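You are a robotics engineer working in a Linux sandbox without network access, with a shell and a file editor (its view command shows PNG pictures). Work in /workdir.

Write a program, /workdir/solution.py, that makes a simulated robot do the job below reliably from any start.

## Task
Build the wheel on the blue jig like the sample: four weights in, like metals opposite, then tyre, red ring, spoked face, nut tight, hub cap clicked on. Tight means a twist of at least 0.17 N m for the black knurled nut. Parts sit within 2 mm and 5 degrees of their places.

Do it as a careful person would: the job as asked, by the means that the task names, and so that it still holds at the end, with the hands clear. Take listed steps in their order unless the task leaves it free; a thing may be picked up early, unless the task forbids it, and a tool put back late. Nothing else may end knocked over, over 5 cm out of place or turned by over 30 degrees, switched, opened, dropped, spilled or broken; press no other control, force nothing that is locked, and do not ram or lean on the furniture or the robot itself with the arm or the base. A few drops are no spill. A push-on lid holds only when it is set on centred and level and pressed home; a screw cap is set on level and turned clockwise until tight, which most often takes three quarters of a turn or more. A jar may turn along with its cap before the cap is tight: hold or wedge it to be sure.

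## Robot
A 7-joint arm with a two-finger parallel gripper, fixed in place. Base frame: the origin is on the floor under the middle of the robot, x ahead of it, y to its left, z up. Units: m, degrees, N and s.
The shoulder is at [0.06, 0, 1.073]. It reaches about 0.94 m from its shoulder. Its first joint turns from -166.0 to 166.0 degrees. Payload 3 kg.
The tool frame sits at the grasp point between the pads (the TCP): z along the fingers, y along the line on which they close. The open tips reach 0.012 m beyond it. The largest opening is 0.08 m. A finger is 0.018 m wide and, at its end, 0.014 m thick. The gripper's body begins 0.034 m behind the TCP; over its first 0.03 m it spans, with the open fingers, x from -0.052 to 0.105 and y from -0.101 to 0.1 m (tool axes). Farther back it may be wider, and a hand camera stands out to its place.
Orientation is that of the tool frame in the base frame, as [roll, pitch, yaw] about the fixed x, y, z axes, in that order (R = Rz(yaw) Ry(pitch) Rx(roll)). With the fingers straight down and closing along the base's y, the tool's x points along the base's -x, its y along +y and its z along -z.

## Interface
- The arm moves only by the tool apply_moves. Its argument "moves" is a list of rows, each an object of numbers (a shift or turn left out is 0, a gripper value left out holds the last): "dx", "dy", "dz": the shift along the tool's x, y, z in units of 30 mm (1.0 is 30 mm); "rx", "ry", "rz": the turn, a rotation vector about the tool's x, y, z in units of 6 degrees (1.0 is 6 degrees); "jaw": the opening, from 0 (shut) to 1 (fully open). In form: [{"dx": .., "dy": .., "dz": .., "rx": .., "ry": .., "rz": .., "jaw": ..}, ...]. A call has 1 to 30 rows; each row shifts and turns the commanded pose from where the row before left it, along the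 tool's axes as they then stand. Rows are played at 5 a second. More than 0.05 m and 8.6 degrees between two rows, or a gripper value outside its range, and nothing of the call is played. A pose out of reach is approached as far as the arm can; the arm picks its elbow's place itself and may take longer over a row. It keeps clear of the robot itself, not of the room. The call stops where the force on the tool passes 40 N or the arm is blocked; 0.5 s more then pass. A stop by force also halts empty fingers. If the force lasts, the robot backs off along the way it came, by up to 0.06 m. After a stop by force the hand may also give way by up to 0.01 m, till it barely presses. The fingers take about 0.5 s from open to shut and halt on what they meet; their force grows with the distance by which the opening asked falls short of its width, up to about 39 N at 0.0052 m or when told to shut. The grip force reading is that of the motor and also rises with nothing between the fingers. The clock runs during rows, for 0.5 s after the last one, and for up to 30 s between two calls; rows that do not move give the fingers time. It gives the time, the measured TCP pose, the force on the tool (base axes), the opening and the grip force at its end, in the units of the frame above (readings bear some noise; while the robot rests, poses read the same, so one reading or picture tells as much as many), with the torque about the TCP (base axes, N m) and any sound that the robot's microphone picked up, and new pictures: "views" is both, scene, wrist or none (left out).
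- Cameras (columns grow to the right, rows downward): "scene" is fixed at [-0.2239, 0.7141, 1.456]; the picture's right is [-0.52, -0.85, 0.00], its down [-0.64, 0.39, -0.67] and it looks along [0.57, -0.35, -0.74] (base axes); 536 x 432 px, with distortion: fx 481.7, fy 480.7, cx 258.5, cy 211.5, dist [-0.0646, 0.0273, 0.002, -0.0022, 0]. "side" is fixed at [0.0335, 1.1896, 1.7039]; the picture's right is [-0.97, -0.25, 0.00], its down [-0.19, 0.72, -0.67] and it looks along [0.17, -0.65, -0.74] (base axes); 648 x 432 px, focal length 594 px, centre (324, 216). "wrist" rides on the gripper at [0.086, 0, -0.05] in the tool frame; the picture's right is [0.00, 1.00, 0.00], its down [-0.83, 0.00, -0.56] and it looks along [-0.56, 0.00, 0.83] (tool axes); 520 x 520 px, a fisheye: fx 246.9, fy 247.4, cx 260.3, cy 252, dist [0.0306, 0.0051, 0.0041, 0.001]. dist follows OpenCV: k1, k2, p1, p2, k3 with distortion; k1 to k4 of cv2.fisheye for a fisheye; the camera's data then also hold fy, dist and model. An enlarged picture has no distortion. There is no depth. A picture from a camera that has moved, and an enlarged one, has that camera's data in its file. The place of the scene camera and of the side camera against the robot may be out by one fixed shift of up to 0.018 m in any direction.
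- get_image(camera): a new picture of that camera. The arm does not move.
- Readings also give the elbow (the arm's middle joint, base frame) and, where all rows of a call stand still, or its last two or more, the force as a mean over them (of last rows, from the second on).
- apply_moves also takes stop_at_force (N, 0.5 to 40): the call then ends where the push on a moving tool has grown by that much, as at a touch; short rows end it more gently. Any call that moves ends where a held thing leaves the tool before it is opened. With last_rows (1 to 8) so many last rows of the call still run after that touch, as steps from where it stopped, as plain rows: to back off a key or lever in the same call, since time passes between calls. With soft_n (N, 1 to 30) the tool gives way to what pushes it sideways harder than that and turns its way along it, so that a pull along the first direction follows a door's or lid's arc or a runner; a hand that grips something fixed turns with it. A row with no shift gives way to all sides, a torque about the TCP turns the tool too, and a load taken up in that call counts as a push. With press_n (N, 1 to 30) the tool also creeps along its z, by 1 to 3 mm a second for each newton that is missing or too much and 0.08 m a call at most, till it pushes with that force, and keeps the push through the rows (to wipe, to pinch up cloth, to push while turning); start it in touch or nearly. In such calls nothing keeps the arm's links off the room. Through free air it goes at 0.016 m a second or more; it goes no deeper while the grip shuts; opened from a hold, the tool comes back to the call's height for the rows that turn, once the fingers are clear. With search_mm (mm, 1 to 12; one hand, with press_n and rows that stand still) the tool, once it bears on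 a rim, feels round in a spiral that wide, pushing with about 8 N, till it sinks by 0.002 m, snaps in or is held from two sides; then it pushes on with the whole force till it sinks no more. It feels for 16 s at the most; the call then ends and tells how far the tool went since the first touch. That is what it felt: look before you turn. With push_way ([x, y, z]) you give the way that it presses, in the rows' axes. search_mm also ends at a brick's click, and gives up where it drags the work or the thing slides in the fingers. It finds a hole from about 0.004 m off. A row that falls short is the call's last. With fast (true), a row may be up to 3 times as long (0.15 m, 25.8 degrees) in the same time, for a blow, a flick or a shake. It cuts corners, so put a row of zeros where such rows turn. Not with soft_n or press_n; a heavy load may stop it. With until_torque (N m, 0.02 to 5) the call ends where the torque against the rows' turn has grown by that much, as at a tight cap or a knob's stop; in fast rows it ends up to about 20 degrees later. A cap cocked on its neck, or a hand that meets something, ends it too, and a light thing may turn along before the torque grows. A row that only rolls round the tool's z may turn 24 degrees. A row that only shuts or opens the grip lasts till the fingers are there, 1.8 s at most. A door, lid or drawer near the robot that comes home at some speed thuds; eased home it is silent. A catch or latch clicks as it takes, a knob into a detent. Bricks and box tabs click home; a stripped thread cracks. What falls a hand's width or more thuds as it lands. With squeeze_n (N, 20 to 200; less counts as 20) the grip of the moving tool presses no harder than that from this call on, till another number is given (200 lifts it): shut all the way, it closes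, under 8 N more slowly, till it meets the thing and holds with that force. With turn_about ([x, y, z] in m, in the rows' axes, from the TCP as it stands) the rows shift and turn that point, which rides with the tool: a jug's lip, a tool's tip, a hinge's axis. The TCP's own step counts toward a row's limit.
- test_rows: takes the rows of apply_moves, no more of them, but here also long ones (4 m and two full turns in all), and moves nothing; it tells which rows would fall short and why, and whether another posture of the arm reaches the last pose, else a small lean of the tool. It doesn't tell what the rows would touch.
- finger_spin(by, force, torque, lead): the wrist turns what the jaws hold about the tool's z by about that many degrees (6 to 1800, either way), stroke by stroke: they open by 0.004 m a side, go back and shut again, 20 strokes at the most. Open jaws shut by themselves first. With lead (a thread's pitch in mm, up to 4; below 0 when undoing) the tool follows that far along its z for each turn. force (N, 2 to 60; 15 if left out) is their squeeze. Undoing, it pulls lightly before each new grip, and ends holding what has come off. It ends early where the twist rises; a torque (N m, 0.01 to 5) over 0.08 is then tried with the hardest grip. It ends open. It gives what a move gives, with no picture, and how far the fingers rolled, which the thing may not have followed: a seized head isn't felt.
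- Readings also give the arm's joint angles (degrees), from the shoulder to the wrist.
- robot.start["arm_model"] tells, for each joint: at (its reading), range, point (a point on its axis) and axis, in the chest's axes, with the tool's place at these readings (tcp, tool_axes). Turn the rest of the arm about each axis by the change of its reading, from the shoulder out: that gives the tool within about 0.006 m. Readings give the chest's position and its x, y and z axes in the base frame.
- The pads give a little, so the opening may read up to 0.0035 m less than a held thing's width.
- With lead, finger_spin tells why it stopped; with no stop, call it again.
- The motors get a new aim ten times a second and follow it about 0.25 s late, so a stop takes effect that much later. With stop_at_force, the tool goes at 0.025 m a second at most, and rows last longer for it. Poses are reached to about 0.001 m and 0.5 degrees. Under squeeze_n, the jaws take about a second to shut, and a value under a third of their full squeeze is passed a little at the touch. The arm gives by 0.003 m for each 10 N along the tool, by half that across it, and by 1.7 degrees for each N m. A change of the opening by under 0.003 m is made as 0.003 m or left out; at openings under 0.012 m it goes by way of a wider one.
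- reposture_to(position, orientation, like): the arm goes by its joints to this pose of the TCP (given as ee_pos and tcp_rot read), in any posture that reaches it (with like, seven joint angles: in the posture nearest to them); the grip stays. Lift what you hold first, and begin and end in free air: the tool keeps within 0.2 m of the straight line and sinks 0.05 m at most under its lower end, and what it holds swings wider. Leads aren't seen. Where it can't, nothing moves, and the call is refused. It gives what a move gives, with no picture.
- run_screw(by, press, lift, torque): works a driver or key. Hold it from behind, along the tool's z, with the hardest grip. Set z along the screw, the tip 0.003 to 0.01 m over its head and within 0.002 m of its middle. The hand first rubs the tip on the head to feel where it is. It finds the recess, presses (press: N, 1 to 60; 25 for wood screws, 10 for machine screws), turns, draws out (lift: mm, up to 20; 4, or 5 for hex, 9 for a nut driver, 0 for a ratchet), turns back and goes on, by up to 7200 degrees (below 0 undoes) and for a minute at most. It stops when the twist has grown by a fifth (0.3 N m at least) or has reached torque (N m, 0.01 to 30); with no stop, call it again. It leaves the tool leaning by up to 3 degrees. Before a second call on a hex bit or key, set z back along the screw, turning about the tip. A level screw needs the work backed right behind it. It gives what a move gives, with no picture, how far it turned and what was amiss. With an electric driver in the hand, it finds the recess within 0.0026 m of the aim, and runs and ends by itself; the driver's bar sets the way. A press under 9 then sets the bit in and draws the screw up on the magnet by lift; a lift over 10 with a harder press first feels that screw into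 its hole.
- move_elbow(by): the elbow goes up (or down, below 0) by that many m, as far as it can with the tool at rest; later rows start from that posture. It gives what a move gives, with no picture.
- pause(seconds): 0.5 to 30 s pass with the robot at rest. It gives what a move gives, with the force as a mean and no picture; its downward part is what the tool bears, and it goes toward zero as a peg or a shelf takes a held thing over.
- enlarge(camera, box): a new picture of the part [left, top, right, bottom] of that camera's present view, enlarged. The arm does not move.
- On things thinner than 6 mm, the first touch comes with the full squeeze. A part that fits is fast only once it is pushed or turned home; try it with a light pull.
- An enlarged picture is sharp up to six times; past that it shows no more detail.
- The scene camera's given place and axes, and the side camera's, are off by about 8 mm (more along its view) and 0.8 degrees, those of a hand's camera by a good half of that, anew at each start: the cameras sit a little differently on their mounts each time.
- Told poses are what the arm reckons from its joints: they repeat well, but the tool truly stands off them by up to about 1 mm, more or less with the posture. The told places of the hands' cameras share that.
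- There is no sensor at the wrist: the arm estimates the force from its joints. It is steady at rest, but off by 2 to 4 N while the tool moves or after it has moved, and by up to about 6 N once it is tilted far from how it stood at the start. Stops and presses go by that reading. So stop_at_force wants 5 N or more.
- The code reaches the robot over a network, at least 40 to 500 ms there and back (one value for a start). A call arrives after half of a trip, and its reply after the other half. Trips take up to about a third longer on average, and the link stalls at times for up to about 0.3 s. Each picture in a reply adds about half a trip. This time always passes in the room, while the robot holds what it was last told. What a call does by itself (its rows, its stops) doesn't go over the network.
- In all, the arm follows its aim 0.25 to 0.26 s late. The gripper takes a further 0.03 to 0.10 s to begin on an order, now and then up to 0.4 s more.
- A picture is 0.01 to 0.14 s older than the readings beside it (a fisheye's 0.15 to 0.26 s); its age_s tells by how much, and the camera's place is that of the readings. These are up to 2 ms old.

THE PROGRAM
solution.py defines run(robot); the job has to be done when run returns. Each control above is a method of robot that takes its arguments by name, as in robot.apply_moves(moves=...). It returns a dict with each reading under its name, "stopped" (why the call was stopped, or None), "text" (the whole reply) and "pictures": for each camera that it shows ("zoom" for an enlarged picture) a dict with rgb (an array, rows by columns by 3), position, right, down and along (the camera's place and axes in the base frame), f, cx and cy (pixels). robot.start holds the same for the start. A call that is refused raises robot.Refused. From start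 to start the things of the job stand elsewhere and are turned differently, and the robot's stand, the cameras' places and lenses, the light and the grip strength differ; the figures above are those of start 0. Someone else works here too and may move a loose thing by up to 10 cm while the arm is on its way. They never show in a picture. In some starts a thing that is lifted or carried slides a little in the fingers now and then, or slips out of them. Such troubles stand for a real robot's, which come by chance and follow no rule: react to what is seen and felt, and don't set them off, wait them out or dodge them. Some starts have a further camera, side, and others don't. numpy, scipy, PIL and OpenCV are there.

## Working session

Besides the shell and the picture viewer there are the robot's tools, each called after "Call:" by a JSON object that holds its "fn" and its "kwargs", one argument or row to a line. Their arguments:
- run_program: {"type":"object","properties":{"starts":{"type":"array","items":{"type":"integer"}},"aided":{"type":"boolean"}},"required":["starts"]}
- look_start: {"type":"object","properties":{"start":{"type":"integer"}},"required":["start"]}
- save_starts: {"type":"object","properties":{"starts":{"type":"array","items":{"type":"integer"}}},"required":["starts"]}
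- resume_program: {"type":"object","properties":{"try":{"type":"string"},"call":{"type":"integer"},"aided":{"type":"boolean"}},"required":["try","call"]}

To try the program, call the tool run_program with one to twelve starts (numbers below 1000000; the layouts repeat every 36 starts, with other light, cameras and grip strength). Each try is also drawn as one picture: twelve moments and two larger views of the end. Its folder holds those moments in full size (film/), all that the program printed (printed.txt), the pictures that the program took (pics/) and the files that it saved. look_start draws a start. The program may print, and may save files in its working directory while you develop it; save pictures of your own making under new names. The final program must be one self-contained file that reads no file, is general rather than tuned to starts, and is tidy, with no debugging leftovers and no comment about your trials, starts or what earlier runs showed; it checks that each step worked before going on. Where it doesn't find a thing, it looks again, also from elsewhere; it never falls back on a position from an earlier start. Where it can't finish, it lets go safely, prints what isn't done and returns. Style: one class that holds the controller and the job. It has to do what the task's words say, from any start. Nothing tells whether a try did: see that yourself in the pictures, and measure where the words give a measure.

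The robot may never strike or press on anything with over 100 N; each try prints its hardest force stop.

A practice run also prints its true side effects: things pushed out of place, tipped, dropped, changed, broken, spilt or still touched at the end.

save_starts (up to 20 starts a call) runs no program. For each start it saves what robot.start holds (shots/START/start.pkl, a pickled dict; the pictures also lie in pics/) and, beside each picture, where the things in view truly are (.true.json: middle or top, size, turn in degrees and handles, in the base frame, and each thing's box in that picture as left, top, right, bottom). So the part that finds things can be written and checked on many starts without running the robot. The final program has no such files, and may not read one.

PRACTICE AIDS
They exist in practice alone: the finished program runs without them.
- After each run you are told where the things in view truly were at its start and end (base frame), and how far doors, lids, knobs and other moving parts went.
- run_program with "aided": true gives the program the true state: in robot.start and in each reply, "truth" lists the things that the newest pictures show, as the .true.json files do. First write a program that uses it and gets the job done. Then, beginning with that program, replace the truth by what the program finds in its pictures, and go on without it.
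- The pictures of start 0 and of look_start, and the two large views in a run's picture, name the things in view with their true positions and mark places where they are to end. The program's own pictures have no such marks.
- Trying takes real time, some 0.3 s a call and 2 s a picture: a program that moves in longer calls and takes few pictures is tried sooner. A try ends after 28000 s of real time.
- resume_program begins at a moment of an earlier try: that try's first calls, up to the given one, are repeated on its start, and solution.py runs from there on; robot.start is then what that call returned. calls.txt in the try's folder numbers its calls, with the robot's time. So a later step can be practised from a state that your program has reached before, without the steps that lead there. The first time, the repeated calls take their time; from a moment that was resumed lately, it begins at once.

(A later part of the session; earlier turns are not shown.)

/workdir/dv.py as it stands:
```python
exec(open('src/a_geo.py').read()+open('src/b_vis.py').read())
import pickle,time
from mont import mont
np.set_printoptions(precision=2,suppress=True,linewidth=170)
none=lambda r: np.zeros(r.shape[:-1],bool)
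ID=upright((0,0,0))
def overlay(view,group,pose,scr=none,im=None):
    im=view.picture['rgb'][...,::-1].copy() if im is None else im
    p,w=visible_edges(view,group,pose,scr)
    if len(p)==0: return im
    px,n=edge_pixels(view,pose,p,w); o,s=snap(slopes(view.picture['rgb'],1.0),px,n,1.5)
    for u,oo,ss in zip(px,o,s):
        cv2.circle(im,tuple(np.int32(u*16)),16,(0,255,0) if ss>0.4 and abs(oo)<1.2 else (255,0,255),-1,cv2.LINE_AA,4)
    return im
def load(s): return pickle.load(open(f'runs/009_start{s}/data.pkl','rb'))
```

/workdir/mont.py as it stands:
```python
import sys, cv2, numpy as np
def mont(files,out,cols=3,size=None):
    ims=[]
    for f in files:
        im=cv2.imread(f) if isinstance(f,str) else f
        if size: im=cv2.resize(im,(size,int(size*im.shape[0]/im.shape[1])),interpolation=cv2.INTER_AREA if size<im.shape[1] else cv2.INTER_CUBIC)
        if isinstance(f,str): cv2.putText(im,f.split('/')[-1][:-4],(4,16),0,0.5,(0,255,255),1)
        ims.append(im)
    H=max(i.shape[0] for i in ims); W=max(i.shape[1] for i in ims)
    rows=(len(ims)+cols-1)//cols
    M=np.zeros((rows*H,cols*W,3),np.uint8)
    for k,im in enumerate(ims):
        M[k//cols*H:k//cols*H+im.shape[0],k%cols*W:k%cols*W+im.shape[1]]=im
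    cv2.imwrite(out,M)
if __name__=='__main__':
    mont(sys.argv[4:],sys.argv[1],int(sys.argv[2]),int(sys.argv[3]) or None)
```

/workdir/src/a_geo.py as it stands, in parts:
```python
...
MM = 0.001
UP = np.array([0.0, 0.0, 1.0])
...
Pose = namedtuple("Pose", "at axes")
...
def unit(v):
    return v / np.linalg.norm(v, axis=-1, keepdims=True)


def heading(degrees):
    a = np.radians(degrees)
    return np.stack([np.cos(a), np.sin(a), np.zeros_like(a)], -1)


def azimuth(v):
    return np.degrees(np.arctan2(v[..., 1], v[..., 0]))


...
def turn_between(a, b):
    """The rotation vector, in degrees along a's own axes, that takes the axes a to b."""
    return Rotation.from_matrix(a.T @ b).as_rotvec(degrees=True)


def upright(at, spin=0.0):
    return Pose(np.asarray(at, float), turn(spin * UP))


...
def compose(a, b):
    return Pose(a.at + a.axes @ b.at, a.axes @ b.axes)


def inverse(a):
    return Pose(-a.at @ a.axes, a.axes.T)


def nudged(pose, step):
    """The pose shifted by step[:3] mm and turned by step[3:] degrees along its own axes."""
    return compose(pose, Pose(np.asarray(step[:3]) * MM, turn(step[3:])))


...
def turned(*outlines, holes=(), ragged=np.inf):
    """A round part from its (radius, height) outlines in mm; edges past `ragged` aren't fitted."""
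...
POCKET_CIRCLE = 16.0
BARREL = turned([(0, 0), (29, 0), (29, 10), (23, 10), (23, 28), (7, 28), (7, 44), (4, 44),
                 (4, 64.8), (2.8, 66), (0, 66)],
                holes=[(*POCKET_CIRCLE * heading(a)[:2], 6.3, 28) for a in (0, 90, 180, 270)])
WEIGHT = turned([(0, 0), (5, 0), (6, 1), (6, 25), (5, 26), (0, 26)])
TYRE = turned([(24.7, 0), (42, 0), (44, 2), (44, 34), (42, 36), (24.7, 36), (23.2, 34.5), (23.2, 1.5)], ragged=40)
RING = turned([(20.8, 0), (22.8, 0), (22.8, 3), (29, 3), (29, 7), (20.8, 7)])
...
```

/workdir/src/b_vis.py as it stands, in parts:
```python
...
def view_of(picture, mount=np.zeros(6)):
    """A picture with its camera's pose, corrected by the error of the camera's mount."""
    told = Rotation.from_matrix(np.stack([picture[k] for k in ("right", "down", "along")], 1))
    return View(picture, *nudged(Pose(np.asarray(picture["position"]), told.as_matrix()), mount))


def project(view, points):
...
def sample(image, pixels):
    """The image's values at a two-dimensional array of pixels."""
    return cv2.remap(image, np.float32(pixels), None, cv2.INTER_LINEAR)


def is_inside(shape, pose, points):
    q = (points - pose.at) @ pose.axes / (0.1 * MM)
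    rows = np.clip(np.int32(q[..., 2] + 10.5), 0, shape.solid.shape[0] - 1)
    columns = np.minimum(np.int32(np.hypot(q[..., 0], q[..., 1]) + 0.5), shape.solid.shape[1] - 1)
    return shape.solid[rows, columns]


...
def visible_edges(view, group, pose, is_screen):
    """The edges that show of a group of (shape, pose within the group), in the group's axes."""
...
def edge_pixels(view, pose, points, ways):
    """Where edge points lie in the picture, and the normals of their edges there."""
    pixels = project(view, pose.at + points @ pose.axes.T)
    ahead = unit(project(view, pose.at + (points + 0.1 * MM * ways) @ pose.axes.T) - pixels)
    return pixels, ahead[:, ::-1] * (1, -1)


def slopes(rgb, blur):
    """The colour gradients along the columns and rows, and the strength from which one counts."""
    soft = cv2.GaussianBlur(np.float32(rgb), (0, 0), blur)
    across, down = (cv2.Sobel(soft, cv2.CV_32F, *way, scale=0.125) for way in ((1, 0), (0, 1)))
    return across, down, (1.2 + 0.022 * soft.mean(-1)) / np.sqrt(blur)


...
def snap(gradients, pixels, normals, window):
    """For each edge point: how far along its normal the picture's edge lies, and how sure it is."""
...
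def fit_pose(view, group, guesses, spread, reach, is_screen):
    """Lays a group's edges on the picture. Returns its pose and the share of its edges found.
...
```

View /workdir/tmp/a.png

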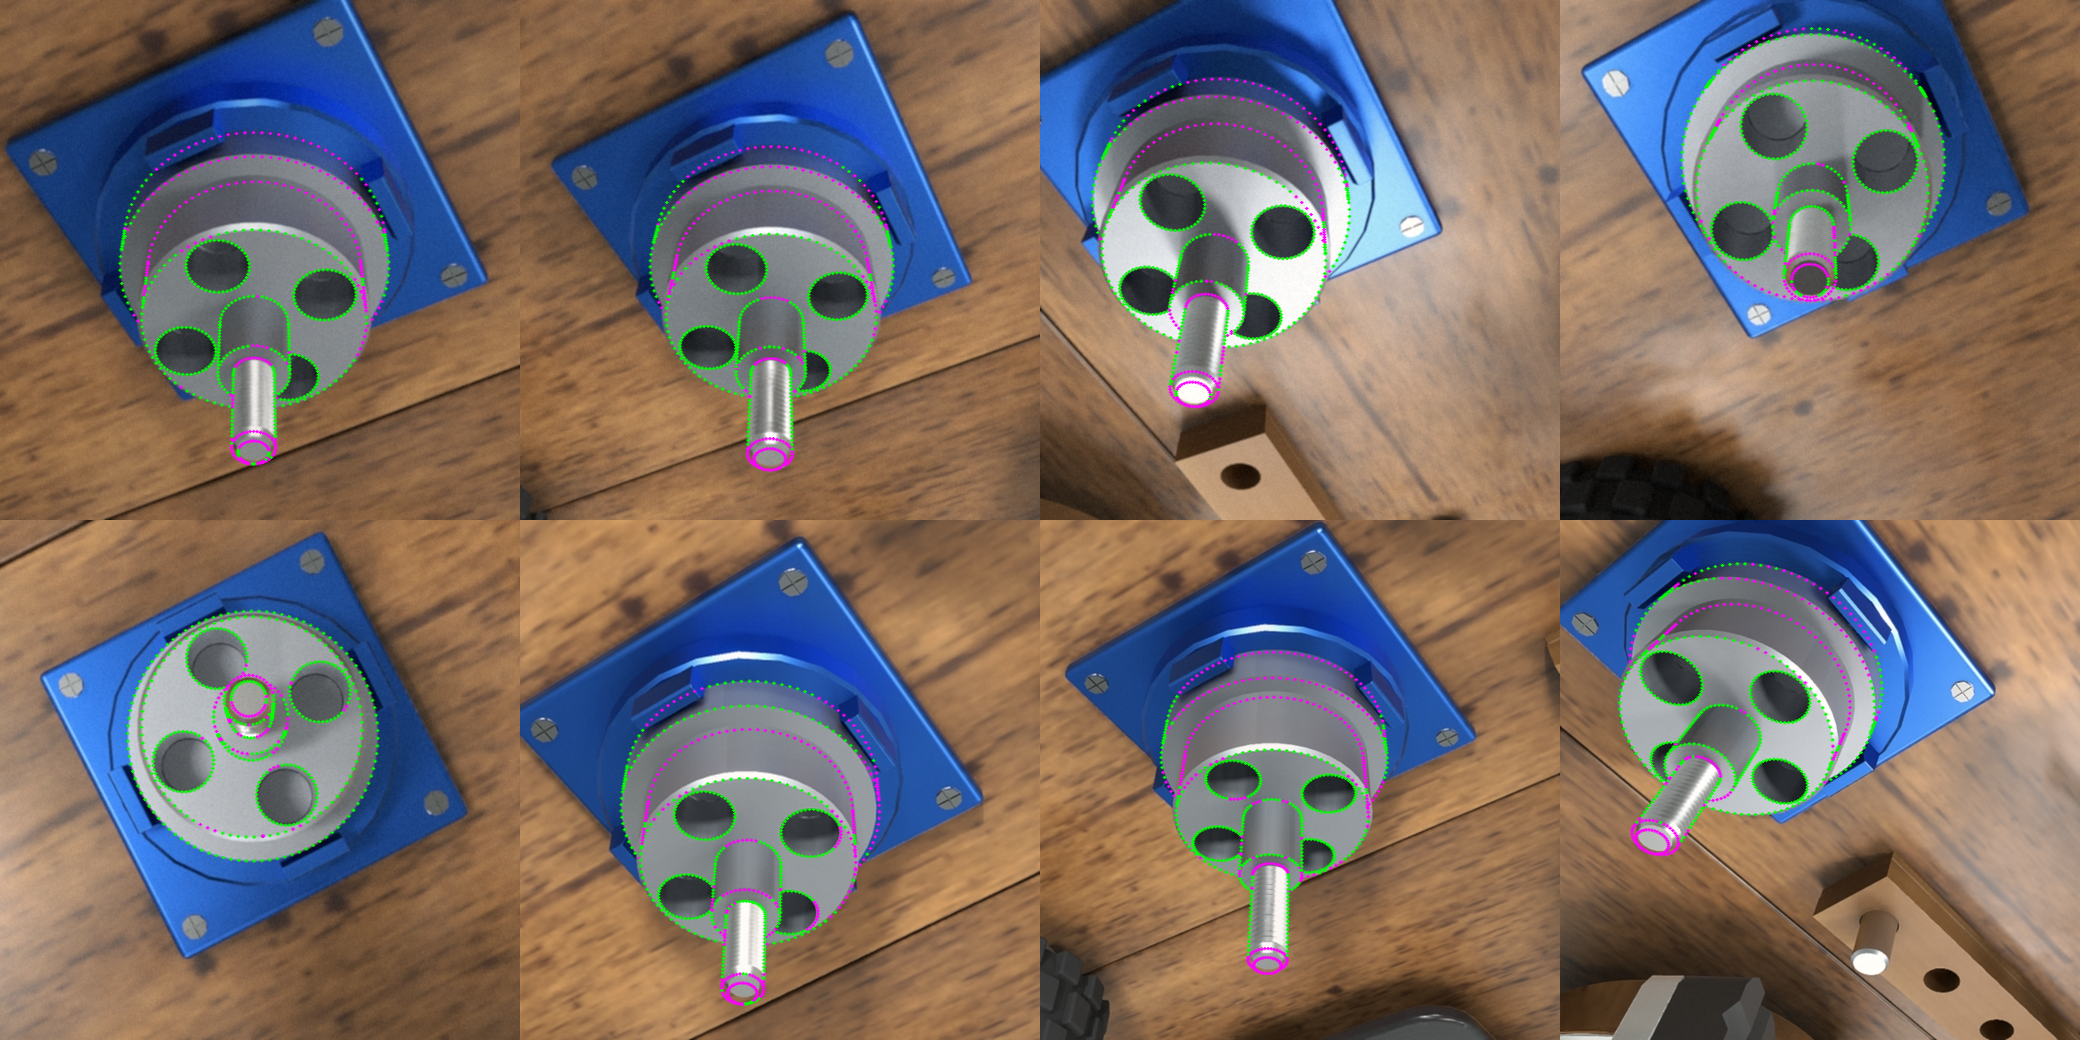

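```bash
cd /workdir && cat > t10.py <<'E'
from dv import *
def hough(items,shape,rs,zs):
    H=np.zeros((len(zs),len(rs))); W=H.copy()
    ang=np.arange(0,360,6.0)
    R,Z=np.meshgrid(rs,zs)
    for v,pose in items:
        a,d,f=slopes(v.picture['rgb'],1.0)
        for an in ang:
            P=(R[...,None]*heading(an)+Z[...,None]*UP)*MM; Pw=pose.at+P@pose.axes.T
            px=project(v,Pw); t=unit(project(v,Pw+1e-4*heading(an+90)@pose.axes.T)-px); n=t[...,::-1]*(1,-1)
            A,Dn,F=(sample(g,px) for g in (a,d,f))
            s=np.linalg.norm(A*n[...,:1]+Dn*n[...,1:],axis=-1); k=np.linalg.norm(A*n[...,1:]-Dn*n[...,:1],axis=-1)
            sc=np.clip(s-1.5*k,0,None)/(s+3*F)
            e=unit(v.at-pose.at); hid=np.zeros(R.shape,bool)
            for st in (2.5,5,8,12,17): hid|=is_inside(shape,pose,Pw+e*st*MM)
            H+=sc*~hid; W+=~hid
    return H/(W+0.15*W.max())
def show(H,rs,zs,k,title):
    im=cv2.applyColorMap(np.uint8(255*np.clip(H/H.max(),0,1)),cv2.COLORMAP_INFERNO); im=cv2.resize(im,None,fx=k,fy=k,interpolation=cv2.INTER_CUBIC)[::-1].copy()
    mx=(H==cv2.dilate(H,np.ones((7,7))))&(H>0.42*H.max())
    out=sorted([(round(float(H[i,j]),2),round(float(rs[j]),1),round(float(zs[i]),1)) for i,j in zip(*np.nonzero(mx))],reverse=True)[:16]
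    print(title,out); return im
if __name__=='__main__':
    B2=turned([(0,0),(29,0),(29,10),(24,10),(24,27),(23,28),(7,28),(7,44),(4,44),(4,65),(3,66),(0,66)],holes=BARREL.circles[:4])
    B3=B2._replace(circles=[c for c in B2.circles if c[3] in (28,44) and c[2]>5],walls=[w for w in B2.walls if w[0]<10])
    items=[]
    for s in (6,8,27,26,29):
        D=load(s); B=[t for t in D['truth'] if t['name'].startswith('grey rim')][0]
        J=np.r_[B['centre'][:2],0.766]
        for i,p in enumerate(D['cal']):
            v=view_of(p)
            pose,q=fit_pose(v,[(B3,ID)],[upright(J+[0,0,dz],B['yaw']) for dz in (-0.006,0,0.006)],(20,20,10,1,1,10),12,none)
            if q>0.6: items.append((v,pose))
    print(len(items))
    rs=np.arange(1,42,0.1); zs=np.arange(-10,70,0.1)
    cv2.imwrite('tmp/a.png',show(hough(items,B2,rs,zs),rs,zs,1,'barrel'))
E
python3 t10.py
```

```text
25
barrel []/workdir/t10.py:13: RuntimeWarning: invalid value encountered in divide
  sc=np.clip(s-1.5*k,0,None)/(s+3*F)
/workdir/t10.py:19: RuntimeWarning: invalid value encountered in cast
  im=cv2.applyColorMap(np.uint8(255*np.clip(H/H.max(),0,1)),cv2.COLORMAP_INFERNO); im=cv2.resize(im,None,fx=k,fy=k,interpolation=cv2.INTER_CUBIC)[::-1].copy()
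```

View /workdir/tmp/a.png

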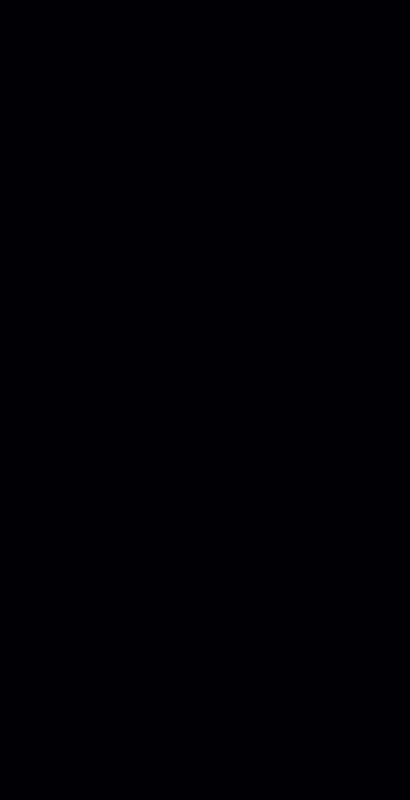

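```bash
cd /workdir && sed -i 's|/(s+3\*F)|/(s+3*F+1e-6)|' t10.py && python3 t10.py
```

```text
25
barrel [(0.51, 29.1, 9.0), (0.45, 24.0, 26.8), (0.43, 23.0, 28.1), (0.43, 2.9, 65.1), (0.37, 23.4, 25.5), (0.35, 29.7, 5.0), (0.34, 4.0, 44.5), (0.31, 35.9, -2.0), (0.31, 7.0, 44.0), (0.3, 30.0, 2.0), (0.29, 6.9, 27.8), (0.28, 34.8, -1.1), (0.28, 4.0, 63.4), (0.26, 35.4, -3.6), (0.25, 35.4, 0.1), (0.25, 28.7, -1.8)]
```

View /workdir/tmp/a.png

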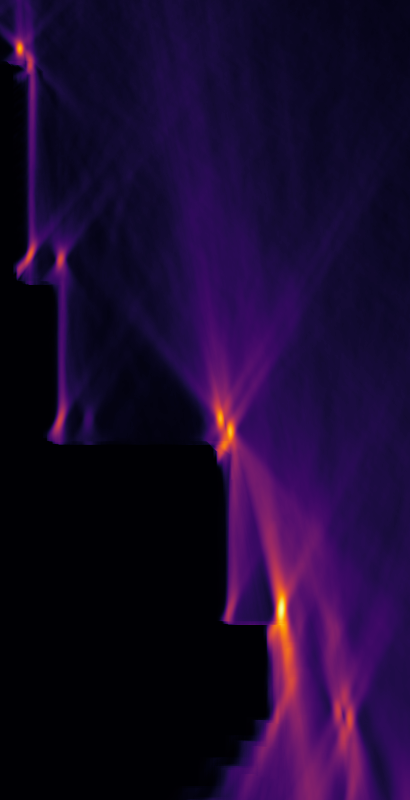

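```bash
cd /workdir && python3 - <<'E'
import re
s=open('src/a_geo.py').read()
s=s.replace("""[(0, 0), (29, 0), (29, 10), (23, 10), (23, 28), (7, 28), (7, 44), (4, 44),
                 (4, 64.8), (2.8, 66), (0, 66)]""","""[(0, 2), (29, 2), (29, 9), (24, 9), (24, 27), (23, 28), (7, 28), (7, 44), (4, 44),
                 (4, 64), (3, 65), (0, 65)]""")
open('src/a_geo.py','w').write(s)
E
cat >> src/b_vis.py <<'E'


def fit_mount(sightings):
    """The camera's mount error that makes sightings (told view, pose seen) of one upright thing agree."""
    def misses(x):
        thing, rows = upright(x[6:9] * MM, x[9]), [x[:6] / (4, 4, 10, 1, 1, 1), [(x[8] - FOOT / MM) / 0.5]]
        for view, pose in sightings:
            camera = Pose(view.at, view.axes)
            seen = compose(nudged(camera, x[:6]), compose(inverse(camera), pose))
            twist = turn_between(thing.axes, seen.axes)
            twist[2] = (twist[2] + 45) % 90 - 45
            rows += [(compose(seen, TOP_OF_BARREL).at - compose(thing, TOP_OF_BARREL).at) / (0.3 * MM), twist / 0.15]
        return np.concatenate(rows)

    first = sightings[0][1]
    x = least_squares(misses, np.r_[np.zeros(6), first.at / MM, azimuth(first.axes[:, 0])], loss="soft_l1")
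    return x.x[:6], upright(x.x[6:9] * MM, x.x[9]), float(np.abs(x.fun[7:]).max())
E
cat > t11.py <<'E'
from dv import *
import dv
dv.FOOT=0.7665; dv.TOP_OF_BARREL=upright((0,0,0.028))
cal={}
for s in (6,8,27,26,33,29):
    D=load(s); B=[t for t in D['truth'] if t['name'].startswith('grey rim')][0]
    J=np.r_[D['jig'][:2],0.7665]; S=[]; spins=range(0,90,10)
    for i,p in enumerate(D['cal']):
        v=view_of(p); t=time.time()
        pose,q=fit_pose(v,[(BARREL,ID)],[upright(J+[0,0,dz],a) for a in spins for dz in (-0.006,0,0.006)],(20,20,10,2,2,10),35 if i==0 else 15,none)
        if i==0: J=np.r_[pose.at[:2],0.7665]; spins=[azimuth(pose.axes[:,0])]
        S.append((v,pose)); print(round(q,2),end=' ')
    m,P,w=fit_mount(S); cal[s]=m
    print(s,m,(P.at-np.r_[B['centre'][:2],0.7665])*1e3,round(azimuth(P.axes[:,0]),2),round(w,1))
    for p in D['cal']:
        pose,q=fit_pose(view_of(p,m),[(BARREL,ID)],[P],(20,20,10,2,2,10),5,none); print('     ',(pose.at-P.at)*1e3,turn_between(P.axes,pose.axes),round(q,2))
pickle.dump(cal,open('tmp/cal9.pkl','wb'))
for t in D['truth']: print(t['name'],t['centre'],t['size'],{k:v for k,v in t.items() if k not in('name','centre','size','box')})
E
python3 t11.py | cut -c1-150 | head -56
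```

```text
0.72 0.73 0.76 0.79 0.8 6 [ 1.73 -3.23  4.42 -0.05  0.1   0.35] [0.47 0.25 0.12] 0.13 0.7
      [-0.13  0.06 -0.17] [-0.02  0.05  0.03] 0.72
      [ 0.19 -0.15  0.14] [-0.02  0.04 -0.04] 0.73
      [-0.15  0.01  0.05] [ 0.02  0.01 -0.03] 0.76
      [0.05 0.04 0.01] [0.06 0.06 0.02] 0.79
      [-0.04  0.01 -0.  ] [-0.09  0.06  0.01] 0.8
0.74 0.73 0.78 0.78 0.8 8 [-2.8  -2.38 -1.11  0.1  -0.17  0.4 ] [0.46 0.87 0.14] -0.05 0.6
      [ 0.07 -0.12  0.  ] [-0.03 -0.05  0.03] 0.74
      [-0.    0.    0.14] [-0.02 -0.03 -0.  ] 0.73
      [-0.11  0.03 -0.17] [-0.05 -0.02 -0.01] 0.78
      [ 0.12 -0.1   0.11] [-0.05 -0.04 -0.  ] 0.78
      [-0.01  0.08 -0.05] [-0.07  0.   -0.01] 0.79
0.71 0.69 0.78 0.85 0.81 27 [-0.3   1.65 -6.33  0.14  0.29  0.09] [-0.66 -0.02  0.14] -0.11 0.9
      [-0.05  0.21  0.26] [-0.01 -0.02  0.03] 0.71
      [ 0.16 -0.24 -0.23] [-0.03 -0.02 -0.01] 0.69
      [-0.05 -0.05 -0.11] [-0.05 -0.08  0.03] 0.78
      [ 0.02 -0.12  0.04] [-0.06  0.09 -0.06] 0.85
      [-0.04  0.15  0.09] [0.02 0.   0.01] 0.81
0.75 0.76 0.79 0.81 0.8 26 [ 0.79  1.84 -4.69  0.25 -0.33  0.1 ] [-0.46  1.32  0.  ] 0.24 1.5
      [-0.06  0.38 -0.34] [ 0.05 -0.05  0.05] 0.75
      [ 0.16 -0.06  0.47] [ 0.04 -0.05 -0.04] 0.76
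      [ 0.12 -0.13 -0.04] [ 0.05 -0.03  0.01] 0.79
      [-0.03  0.03 -0.21] [ 0.16 -0.03 -0.02] 0.8
      [-0.05  0.04  0.22] [ 0.03 -0.11 -0.  ] 0.8
0.73 0.73 0.78 0.78 0.79 33 [ 0.61 -0.09 -9.83 -0.22 -0.13  0.23] [ 0.91 -1.02 -0.16] -0.19 1.8
      [ 0.11  0.13 -0.01] [ 0.02 -0.04  0.01] 0.73
      [-0.06  0.12  0.47] [ 0.02 -0.01  0.02] 0.73
      [ 0.26 -0.2  -0.53] [-0.05 -0.05 -0.04] 0.78
      [-0.   -0.03 -0.34] [ 0.01 -0.01 -0.03] 0.78
      [-0.21  0.03  0.22] [ 0.1  -0.09  0.02] 0.79
0.7 0.72 0.78 0.76 0.81 29 [ 0.3  -3.24  5.53  0.02  0.21 -0.17] [ 1.52 -0.55  0.26] 44.91 1.1
      [ 0.15 -0.1   0.03] [-0.06 -0.03  0.02] 0.7
      [0.   0.03 0.2 ] [-0.07 -0.01  0.  ] 0.72
      [-0.07 -0.06 -0.28] [-0.08  0.05  0.  ] 0.78
      [-0.09 -0.   -0.11] [-0.1   0.03 -0.03] 0.76
      [ 0.11 -0.01  0.33] [-0.03 -0.    0.01] 0.81
brass wheel weight [0.565, 0.26, 0.763] [0.012, 0.012, 0.026] {'yaw': -171.0, 'tilt': 0, 'foot_top_z': [0.75, 0.776]}
brass wheel weight [0.618, 0.32, 0.763] [0.012, 0.012, 0.026] {'yaw': 58.0, 'tilt': 0, 'foot_top_z': [0.75, 0.776]}
steel wheel weight [0.557, 0.125, 0.763] [0.012, 0.012, 0.026] {'yaw': -132.0, 'tilt': 0, 'foot_top_z': [0.75, 0.776]}
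steel wheel weight [0.642, 0.265, 0.763] [0.012, 0.012, 0.026] {'yaw': 95.0, 'tilt': 0, 'foot_top_z': [0.75, 0.776]}
knobbly crawler tyre [0.608, 0.051, 0.768] [0.096, 0.096, 0.036] {'yaw': -14.0, 'tilt': 0, 'foot_top_z': [0.75, 0.786]}
red bead ring [0.606, 0.214, 0.754] [0.058, 0.058, 0.008] {'yaw': -56.0, 'tilt': 0, 'foot_top_z': [0.75, 0.758]}
spoked wheel face [0.498, 0.291, 0.754] [0.05, 0.05, 0.009] {'yaw': 179.0, 'tilt': 0, 'foot_top_z': [0.75, 0.759]}
black knurled nut [0.686, 0.175, 0.757] [0.025, 0.025, 0.014] {'yaw': 34.0, 'tilt': 0, 'foot_top_z': [0.75, 0.763]}
yellow hub cap [0.538, 0.177, 0.755] [0.02, 0.02, 0.011] {'yaw': 28.0, 'tilt': 0, 'foot_top_z': [0.75, 0.761]}Traceback (most recent call last):
  File "/workdir/t11.py", line 18, in <module>
    for t in D['truth']: print(t['name'],t['centre'],t['size'],{k:v for k,v in t.items() if k not in('name','centre','size','box')})
                                                     ~^^^^^^^^
KeyError: 'size'
```

```bash
cd /workdir && sed -i 's|FOOT / MM) / 0.5\]|FOOT / MM) / 5.0]|' src/b_vis.py && python3 t11.py 2>/dev/null | grep -v '^  ' | head -6 | cut -c25-; sed -i 's|FOOT / MM) / 5.0\]|FOOT / MM) / 0.5]|' src/b_vis.py && python3 t11.py >/dev/null 2>&1; cat > t12.py <<'E'
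from t10 import *
cal=pickle.load(open('tmp/cal9.pkl','rb'))
SH=dict(brass=WEIGHT,steel=WEIGHT,knobb=TYRE,red=RING,spoke=FACE,black=NUT,yello=CAP)
items={}; ims=[]
for s in (6,8,27,26,33,29):
    D=load(s)
    for t,p,tr in D['close']:
        k=t['name'][:5].split()[0]; sh=SH[k]
        if t['tilt']>20: continue
        v=view_of(p,cal[s]); P=np.r_[t['centre'][:2],t['foot_top_z'][0]]
        pose,q=fit_pose(v,[(sh,ID)],[upright(P)],(5,5,0.01,0.01,0.01,0.01),4,none)
        pose2,q2=fit_pose(v,[(sh,ID)],[upright(P)],(5,5,5,0.01,0.01,0.01),4,none)
        items.setdefault('weigh' if sh is WEIGHT else k,[]).append((v,pose,q,(pose.at-P)*1e3,(pose2.at-pose.at)*1e3,sh))
for k,L in items.items():
    sh=L[0][5]
    print(k,'q',np.array([l[2] for l in L]),'dz',np.array([l[4][2] for l in L]))
    rs=np.arange(1,sh.radius*1e3+3,0.1); zs=np.arange(-2,sh.height*1e3+3,0.1)
    ims.append(show(hough([l[:2] for l in L[:10]],sh,rs,zs),rs,zs,1 if k=='knobb' else 2,'   '))
mont(ims,'tmp/a.png',3)
E
python3 t12.py
```

```text
6 [ 1.76 -3.11  4.15 -0.05  0.1   0.36] [0.46 0.2  0.41] 0.12 0.6
8 [-2.77 -2.23 -1.43  0.1  -0.17  0.4 ] [0.44 0.82 0.5 ] -0.06 0.6
 27 [-0.28  1.8  -6.65  0.14  0.29  0.09] [-0.69 -0.07  0.5 ] -0.11 0.9
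26 [ 0.79  1.84 -4.7   0.25 -0.33  0.1 ] [-0.46  1.32  0.01] 0.24 1.5
 33 [ 0.58 -0.3  -9.39 -0.22 -0.12  0.22] [ 0.94 -0.94 -0.66] -0.18 1.7
29 [ 0.35 -2.98  4.98  0.02  0.2  -0.16] [ 1.43 -0.58  0.88] 44.89 1.0
weigh q [0.86 0.84 0.83 0.92 0.83 0.93 0.72 0.93 0.77 0.9  0.9  0.92 0.8  0.88 0.87 0.84 0.95 0.95 0.81 0.94 0.94 0.88 0.85] dz [-0.43 -0.29 -0.38 -0.5  -0.75 -0.43 -0.4  -0.56 -0.45 -0.48 -0.62 -0.84 -0.41 -0.54 -0.53 -0.81 -0.97 -0.93 -0.81 -0.17 -0.22 -0.29 -0.25]
    [(0.51, 5.0, 26.0), (0.49, 6.0, 24.9), (0.37, 4.9, 22.9), (0.3, 6.0, 1.2), (0.29, 5.4, 23.7)]
red q [0.75 0.87 0.76 0.83 0.77 0.73] dz [ 0.05  0.13 -0.12 -0.03 -0.07 -0.05]
    [(0.56, 20.9, 6.9), (0.52, 29.0, 7.0), (0.52, 21.5, 7.7), (0.46, 28.4, 7.7), (0.44, 29.0, 3.8), (0.42, 20.9, -0.2), (0.37, 28.2, 4.5), (0.36, 28.1, 0.6), (0.32, 27.2, -1.8), (0.32, 26.1, -1.4), (0.31, 27.3, -1.4), (0.3, 26.9, 0.8), (0.3, 19.5, 2.6)]
black q [0.46 0.49 0.36 0.39 0.5  0.36] dz [-0.05  0.81 -0.8   0.41 -0.27  0.41]
    [(0.55, 4.3, 13.5), (0.38, 6.6, 13.4), (0.33, 7.0, 13.2), (0.33, 6.6, 12.5), (0.27, 6.0, 10.9)]
spoke q [0.41 0.42 0.59 0.52 0.48 0.46] dz [1.05 0.6  0.21 0.66 0.99 0.97]
    [(0.75, 4.3, 8.8), (0.62, 24.2, 8.8), (0.58, 18.9, 9.0), (0.56, 24.9, 7.6), (0.55, 9.6, 8.6), (0.45, 24.4, 6.0), (0.36, 24.6, 2.7), (0.35, 25.0, 3.9)]
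knobb q [0.31 0.32 0.39 0.34 0.35 0.37] dz [-0.13  0.6   6.15  6.34  6.05  5.85]
    [(0.28, 25.4, 35.0), (0.28, 24.9, 35.9), (0.28, 24.1, 33.6), (0.17, 23.6, 1.2), (0.15, 46.9, 33.5), (0.13, 46.6, 27.9), (0.13, 24.9, -1.5), (0.12, 46.7, 1.0), (0.12, 42.3, 33.8)]
yello q [0.65 0.73 0.76 0.79 0.78 0.76] dz [-0.17 -0.39 -0.42 -0.69 -0.69 -0.42]
    [(0.57, 10.0, 9.4), (0.41, 10.0, 0.9), (0.39, 9.0, 7.2), (0.37, 8.5, 10.9), (0.33, 8.7, 11.6), (0.29, 7.4, 8.7)]
```

View /workdir/tmp/a.png

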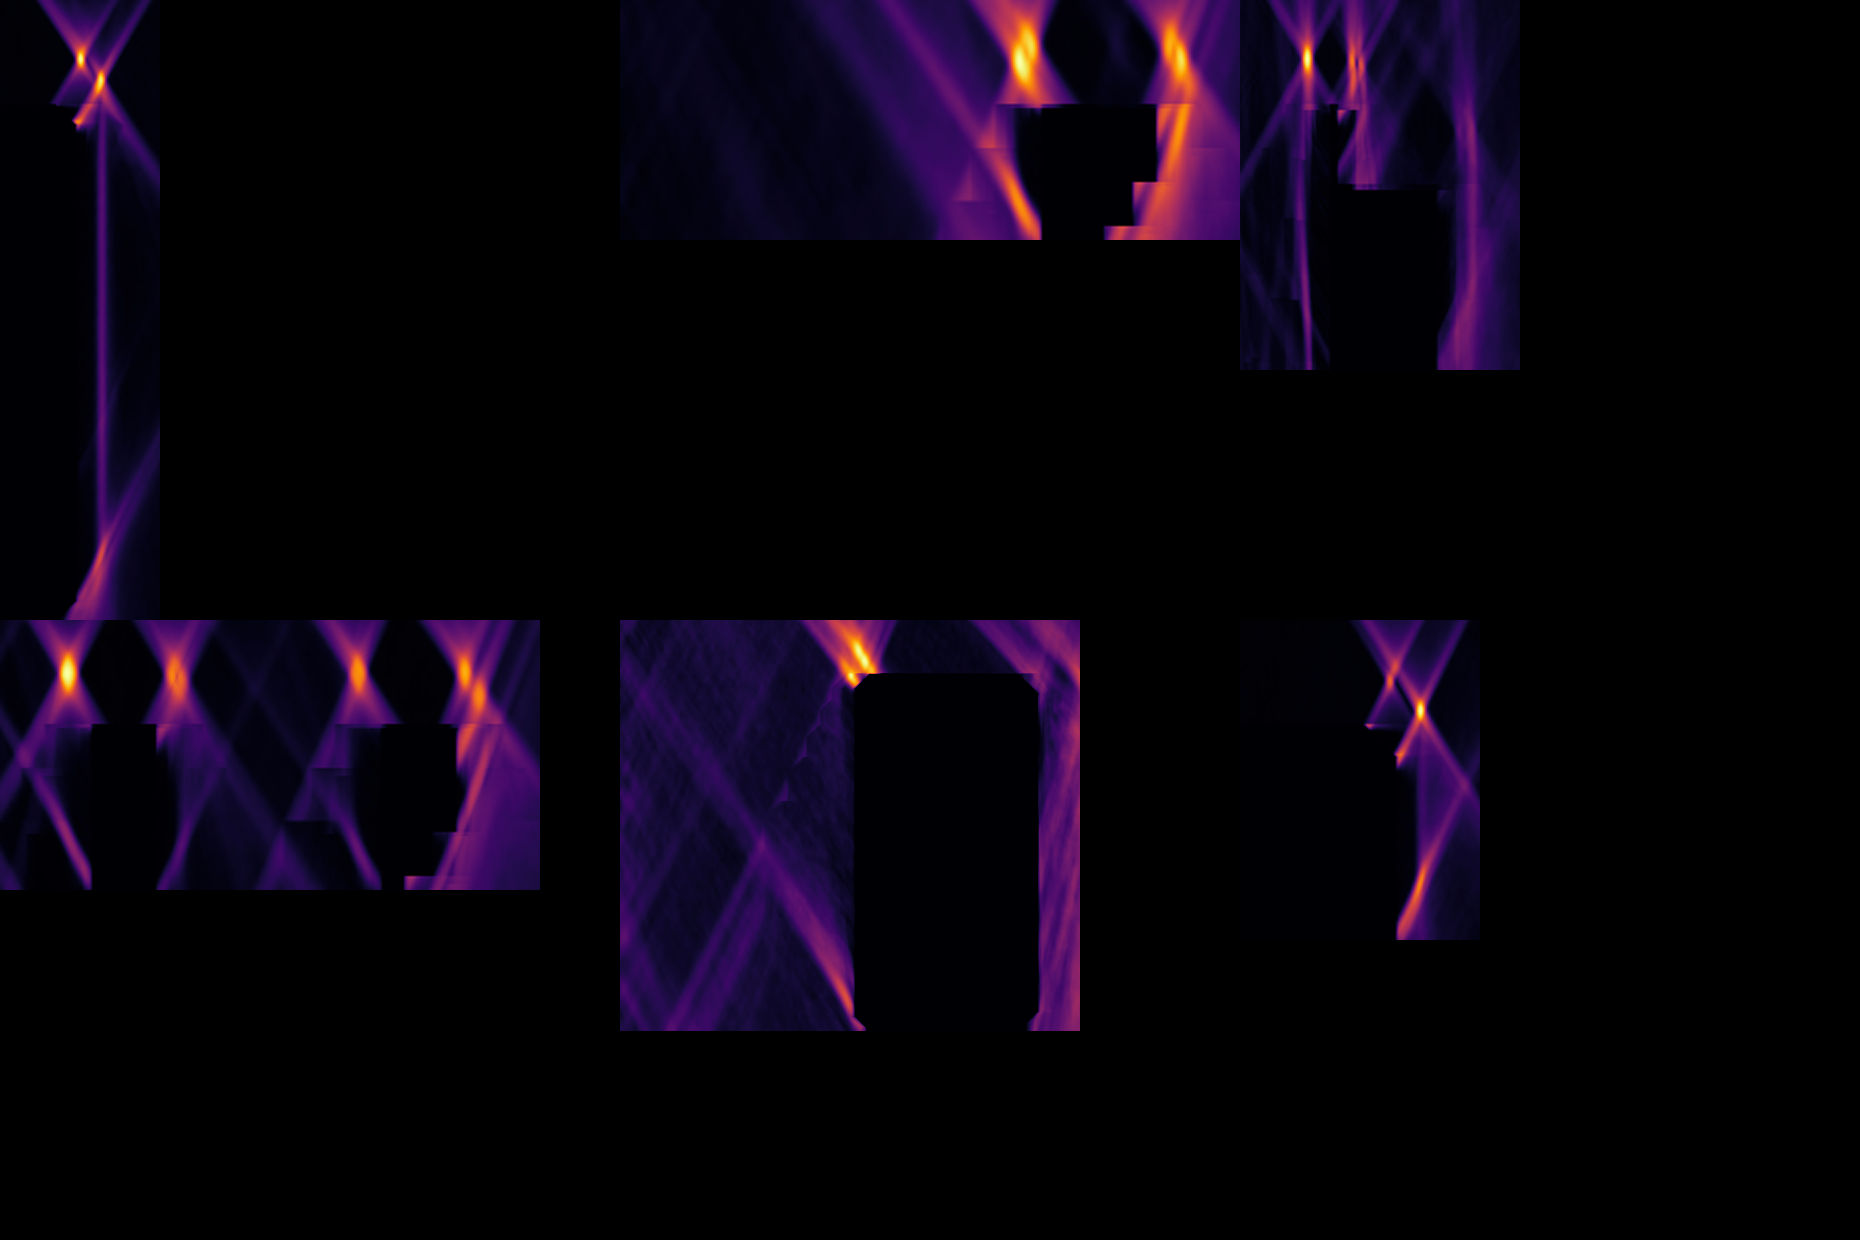

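```bash
cd /workdir && python3 - <<'E'
s=open('src/a_geo.py').read()
i=s.index('TYRE = turned')
s=s[:i]+'''TYRE = turned([(25.8, 0), (42, 0), (44, 2), (44, 34), (42, 36), (25.8, 36), (24.3, 34.5), (24.3, 1.5)], ragged=40)
RING = turned([(21, 0), (23.5, 0), (23.5, 3), (29, 3), (29, 7), (28.4, 7.6), (21.5, 7.6), (21, 7)])
FACE = turned([(19, 0), (20.5, 0), (20.5, 3), (25, 3), (25, 7.8), (24.2, 8.8), (19, 8.8)],
              [(4.3, 0), (9.8, 0), (9.8, 8.8), (4.3, 8.8)])
NUT = turned([(4.3, 0), (12, 0), (12, 9.5), (7, 9.5), (7, 13), (6.6, 13.5), (4.3, 13.5)])
CAP = turned([(0, 0), (9.5, 0), (10, 0.8), (10, 9.4), (8.5, 11), (0, 11)])
'''
open('src/a_geo.py','w').write(s)
E
cat > t13.py <<'E'
from dv import *
cal=pickle.load(open('tmp/cal9.pkl','rb'))
SH=dict(brass=WEIGHT,steel=WEIGHT,knobb=TYRE,red=RING,spoke=FACE,black=NUT,yello=CAP)
items={}; ims={}
for s in (6,8,27,26,33,29):
    D=load(s)
    for t,p,tr in D['close']:
        k=t['name'][:5].split()[0]; sh=SH[k]
        if sh is WEIGHT: continue
        v=view_of(p,cal[s]); P=np.r_[t['centre'][:2],t['foot_top_z'][0]]
        pose,q=fit_pose(v,[(sh,ID)],[upright(P)],(5,5,0.01,0.01,0.01,0.01),4,none)
        pose2,q2=fit_pose(v,[(sh,ID)],[upright(P)],(5,5,5,0.01,0.01,0.01),4,none)
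        items.setdefault(k,[]).append((v,pose,q,(pose.at-P)*1e3,(pose2.at-pose.at)*1e3,sh))
        ims.setdefault(k,[]).append(overlay(v,[(sh,ID)],pose))
for k,L in items.items():
    sh=L[0][5]
    print(k,'q',np.array([l[2] for l in L]),'dz',np.array([l[4][2] for l in L]))
    for c in sh.circles:
        A=[];b=[]
        for v,pose,*_ in L:
            p,w=visible_edges(v,[(sh._replace(circles=[c],walls=[]),ID)],pose,none)
            if not len(p): continue
            px,n=edge_pixels(v,pose,p,w); o,su=snap(slopes(v.picture['rgb'],1.0),px,n,3)
            J=np.stack([((edge_pixels(v,pose,p+d*MM,w)[0]-px)*n).sum(1) for d in (unit(p*(1,1,0)),UP)],1)
            A.append(J[su>0.5]); b.append(o[su>0.5])
        if A and sum(map(len,A))>20:
            A=np.concatenate(A);b=np.concatenate(b); x=least_squares(lambda x:A@x-b,[0,0],loss='cauchy',f_scale=0.5).x
            print('    ',c[2:],len(b),np.array(c[2:])+x,end='')
    print()
mont([ims[k][i] for i in (1,3) for k in ('knobb','black','spoke','red')],'tmp/a.png',4)
E
python3 t13.py
```

```text
red q [0.71 0.78 0.7  0.76 0.77 0.74] dz [-0.2  -0.12 -0.34 -0.31 -0.15 -0.17]
     (21, 0) 278 [20.96 -0.41]     (29, 3) 235 [28.84  3.12]     (29, 7) 597 [28.99  6.94]     (28.4, 7.6) 562 [28.38  7.66]     (21.5, 7.6) 465 [21.54  7.6 ]     (21, 7) 486 [20.94  6.95]
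black q [0.52 0.54 0.48 0.48 0.56 0.5 ] dz [ 0.09  0.45 -0.32 -0.21 -0.49  0.21]
     (4.3, 0) 62 [4.34 0.53]     (12, 0) 107 [11.95  0.04]     (12, 9.5) 106 [12.01  9.9 ]     (7, 9.5) 94 [ 6.95 10.03]     (7, 13) 227 [ 7.01 13.07]     (6.6, 13.5) 247 [ 6.57 13.39]     (4.3, 13.5) 238 [ 4.33 13.44]
spoke q [0.66 0.69 0.66 0.56 0.63 0.67] dz [-0.02 -0.22 -0.28 -0.91 -0.65 -0.24]
     (19, 0) 146 [18.93 -0.3 ]     (25, 3) 213 [24.93  3.46]     (25, 7.8) 523 [24.96  7.69]     (24.2, 8.8) 540 [24.2   8.72]     (19, 8.8) 400 [18.91  8.7 ]     (4.3, 0) 65 [4.39 0.38]     (9.8, 0) 71 [10.04  0.05]     (9.8, 8.8) 309 [9.64 8.77]     (4.3, 8.8) 240 [4.41 8.69]
knobb q [0.63 0.69 0.84 0.79 0.83 0.76] dz [ 0.45  0.65  0.07  0.07 -0.12  0.35]
     (25.8, 36) 457 [25.84 35.97]     (24.3, 34.5) 526 [24.31 34.49]     (24.3, 1.5) 203 [24.32  1.64]
yello q [0.83 0.87 0.86 0.83 0.86 0.89] dz [-0.34 -0.51 -0.55 -0.86 -0.87 -0.54]
     (10, 0.8) 163 [9.96 0.74]     (10, 9.4) 330 [9.97 9.37]     (8.5, 11) 263 [ 8.46 10.87]
```

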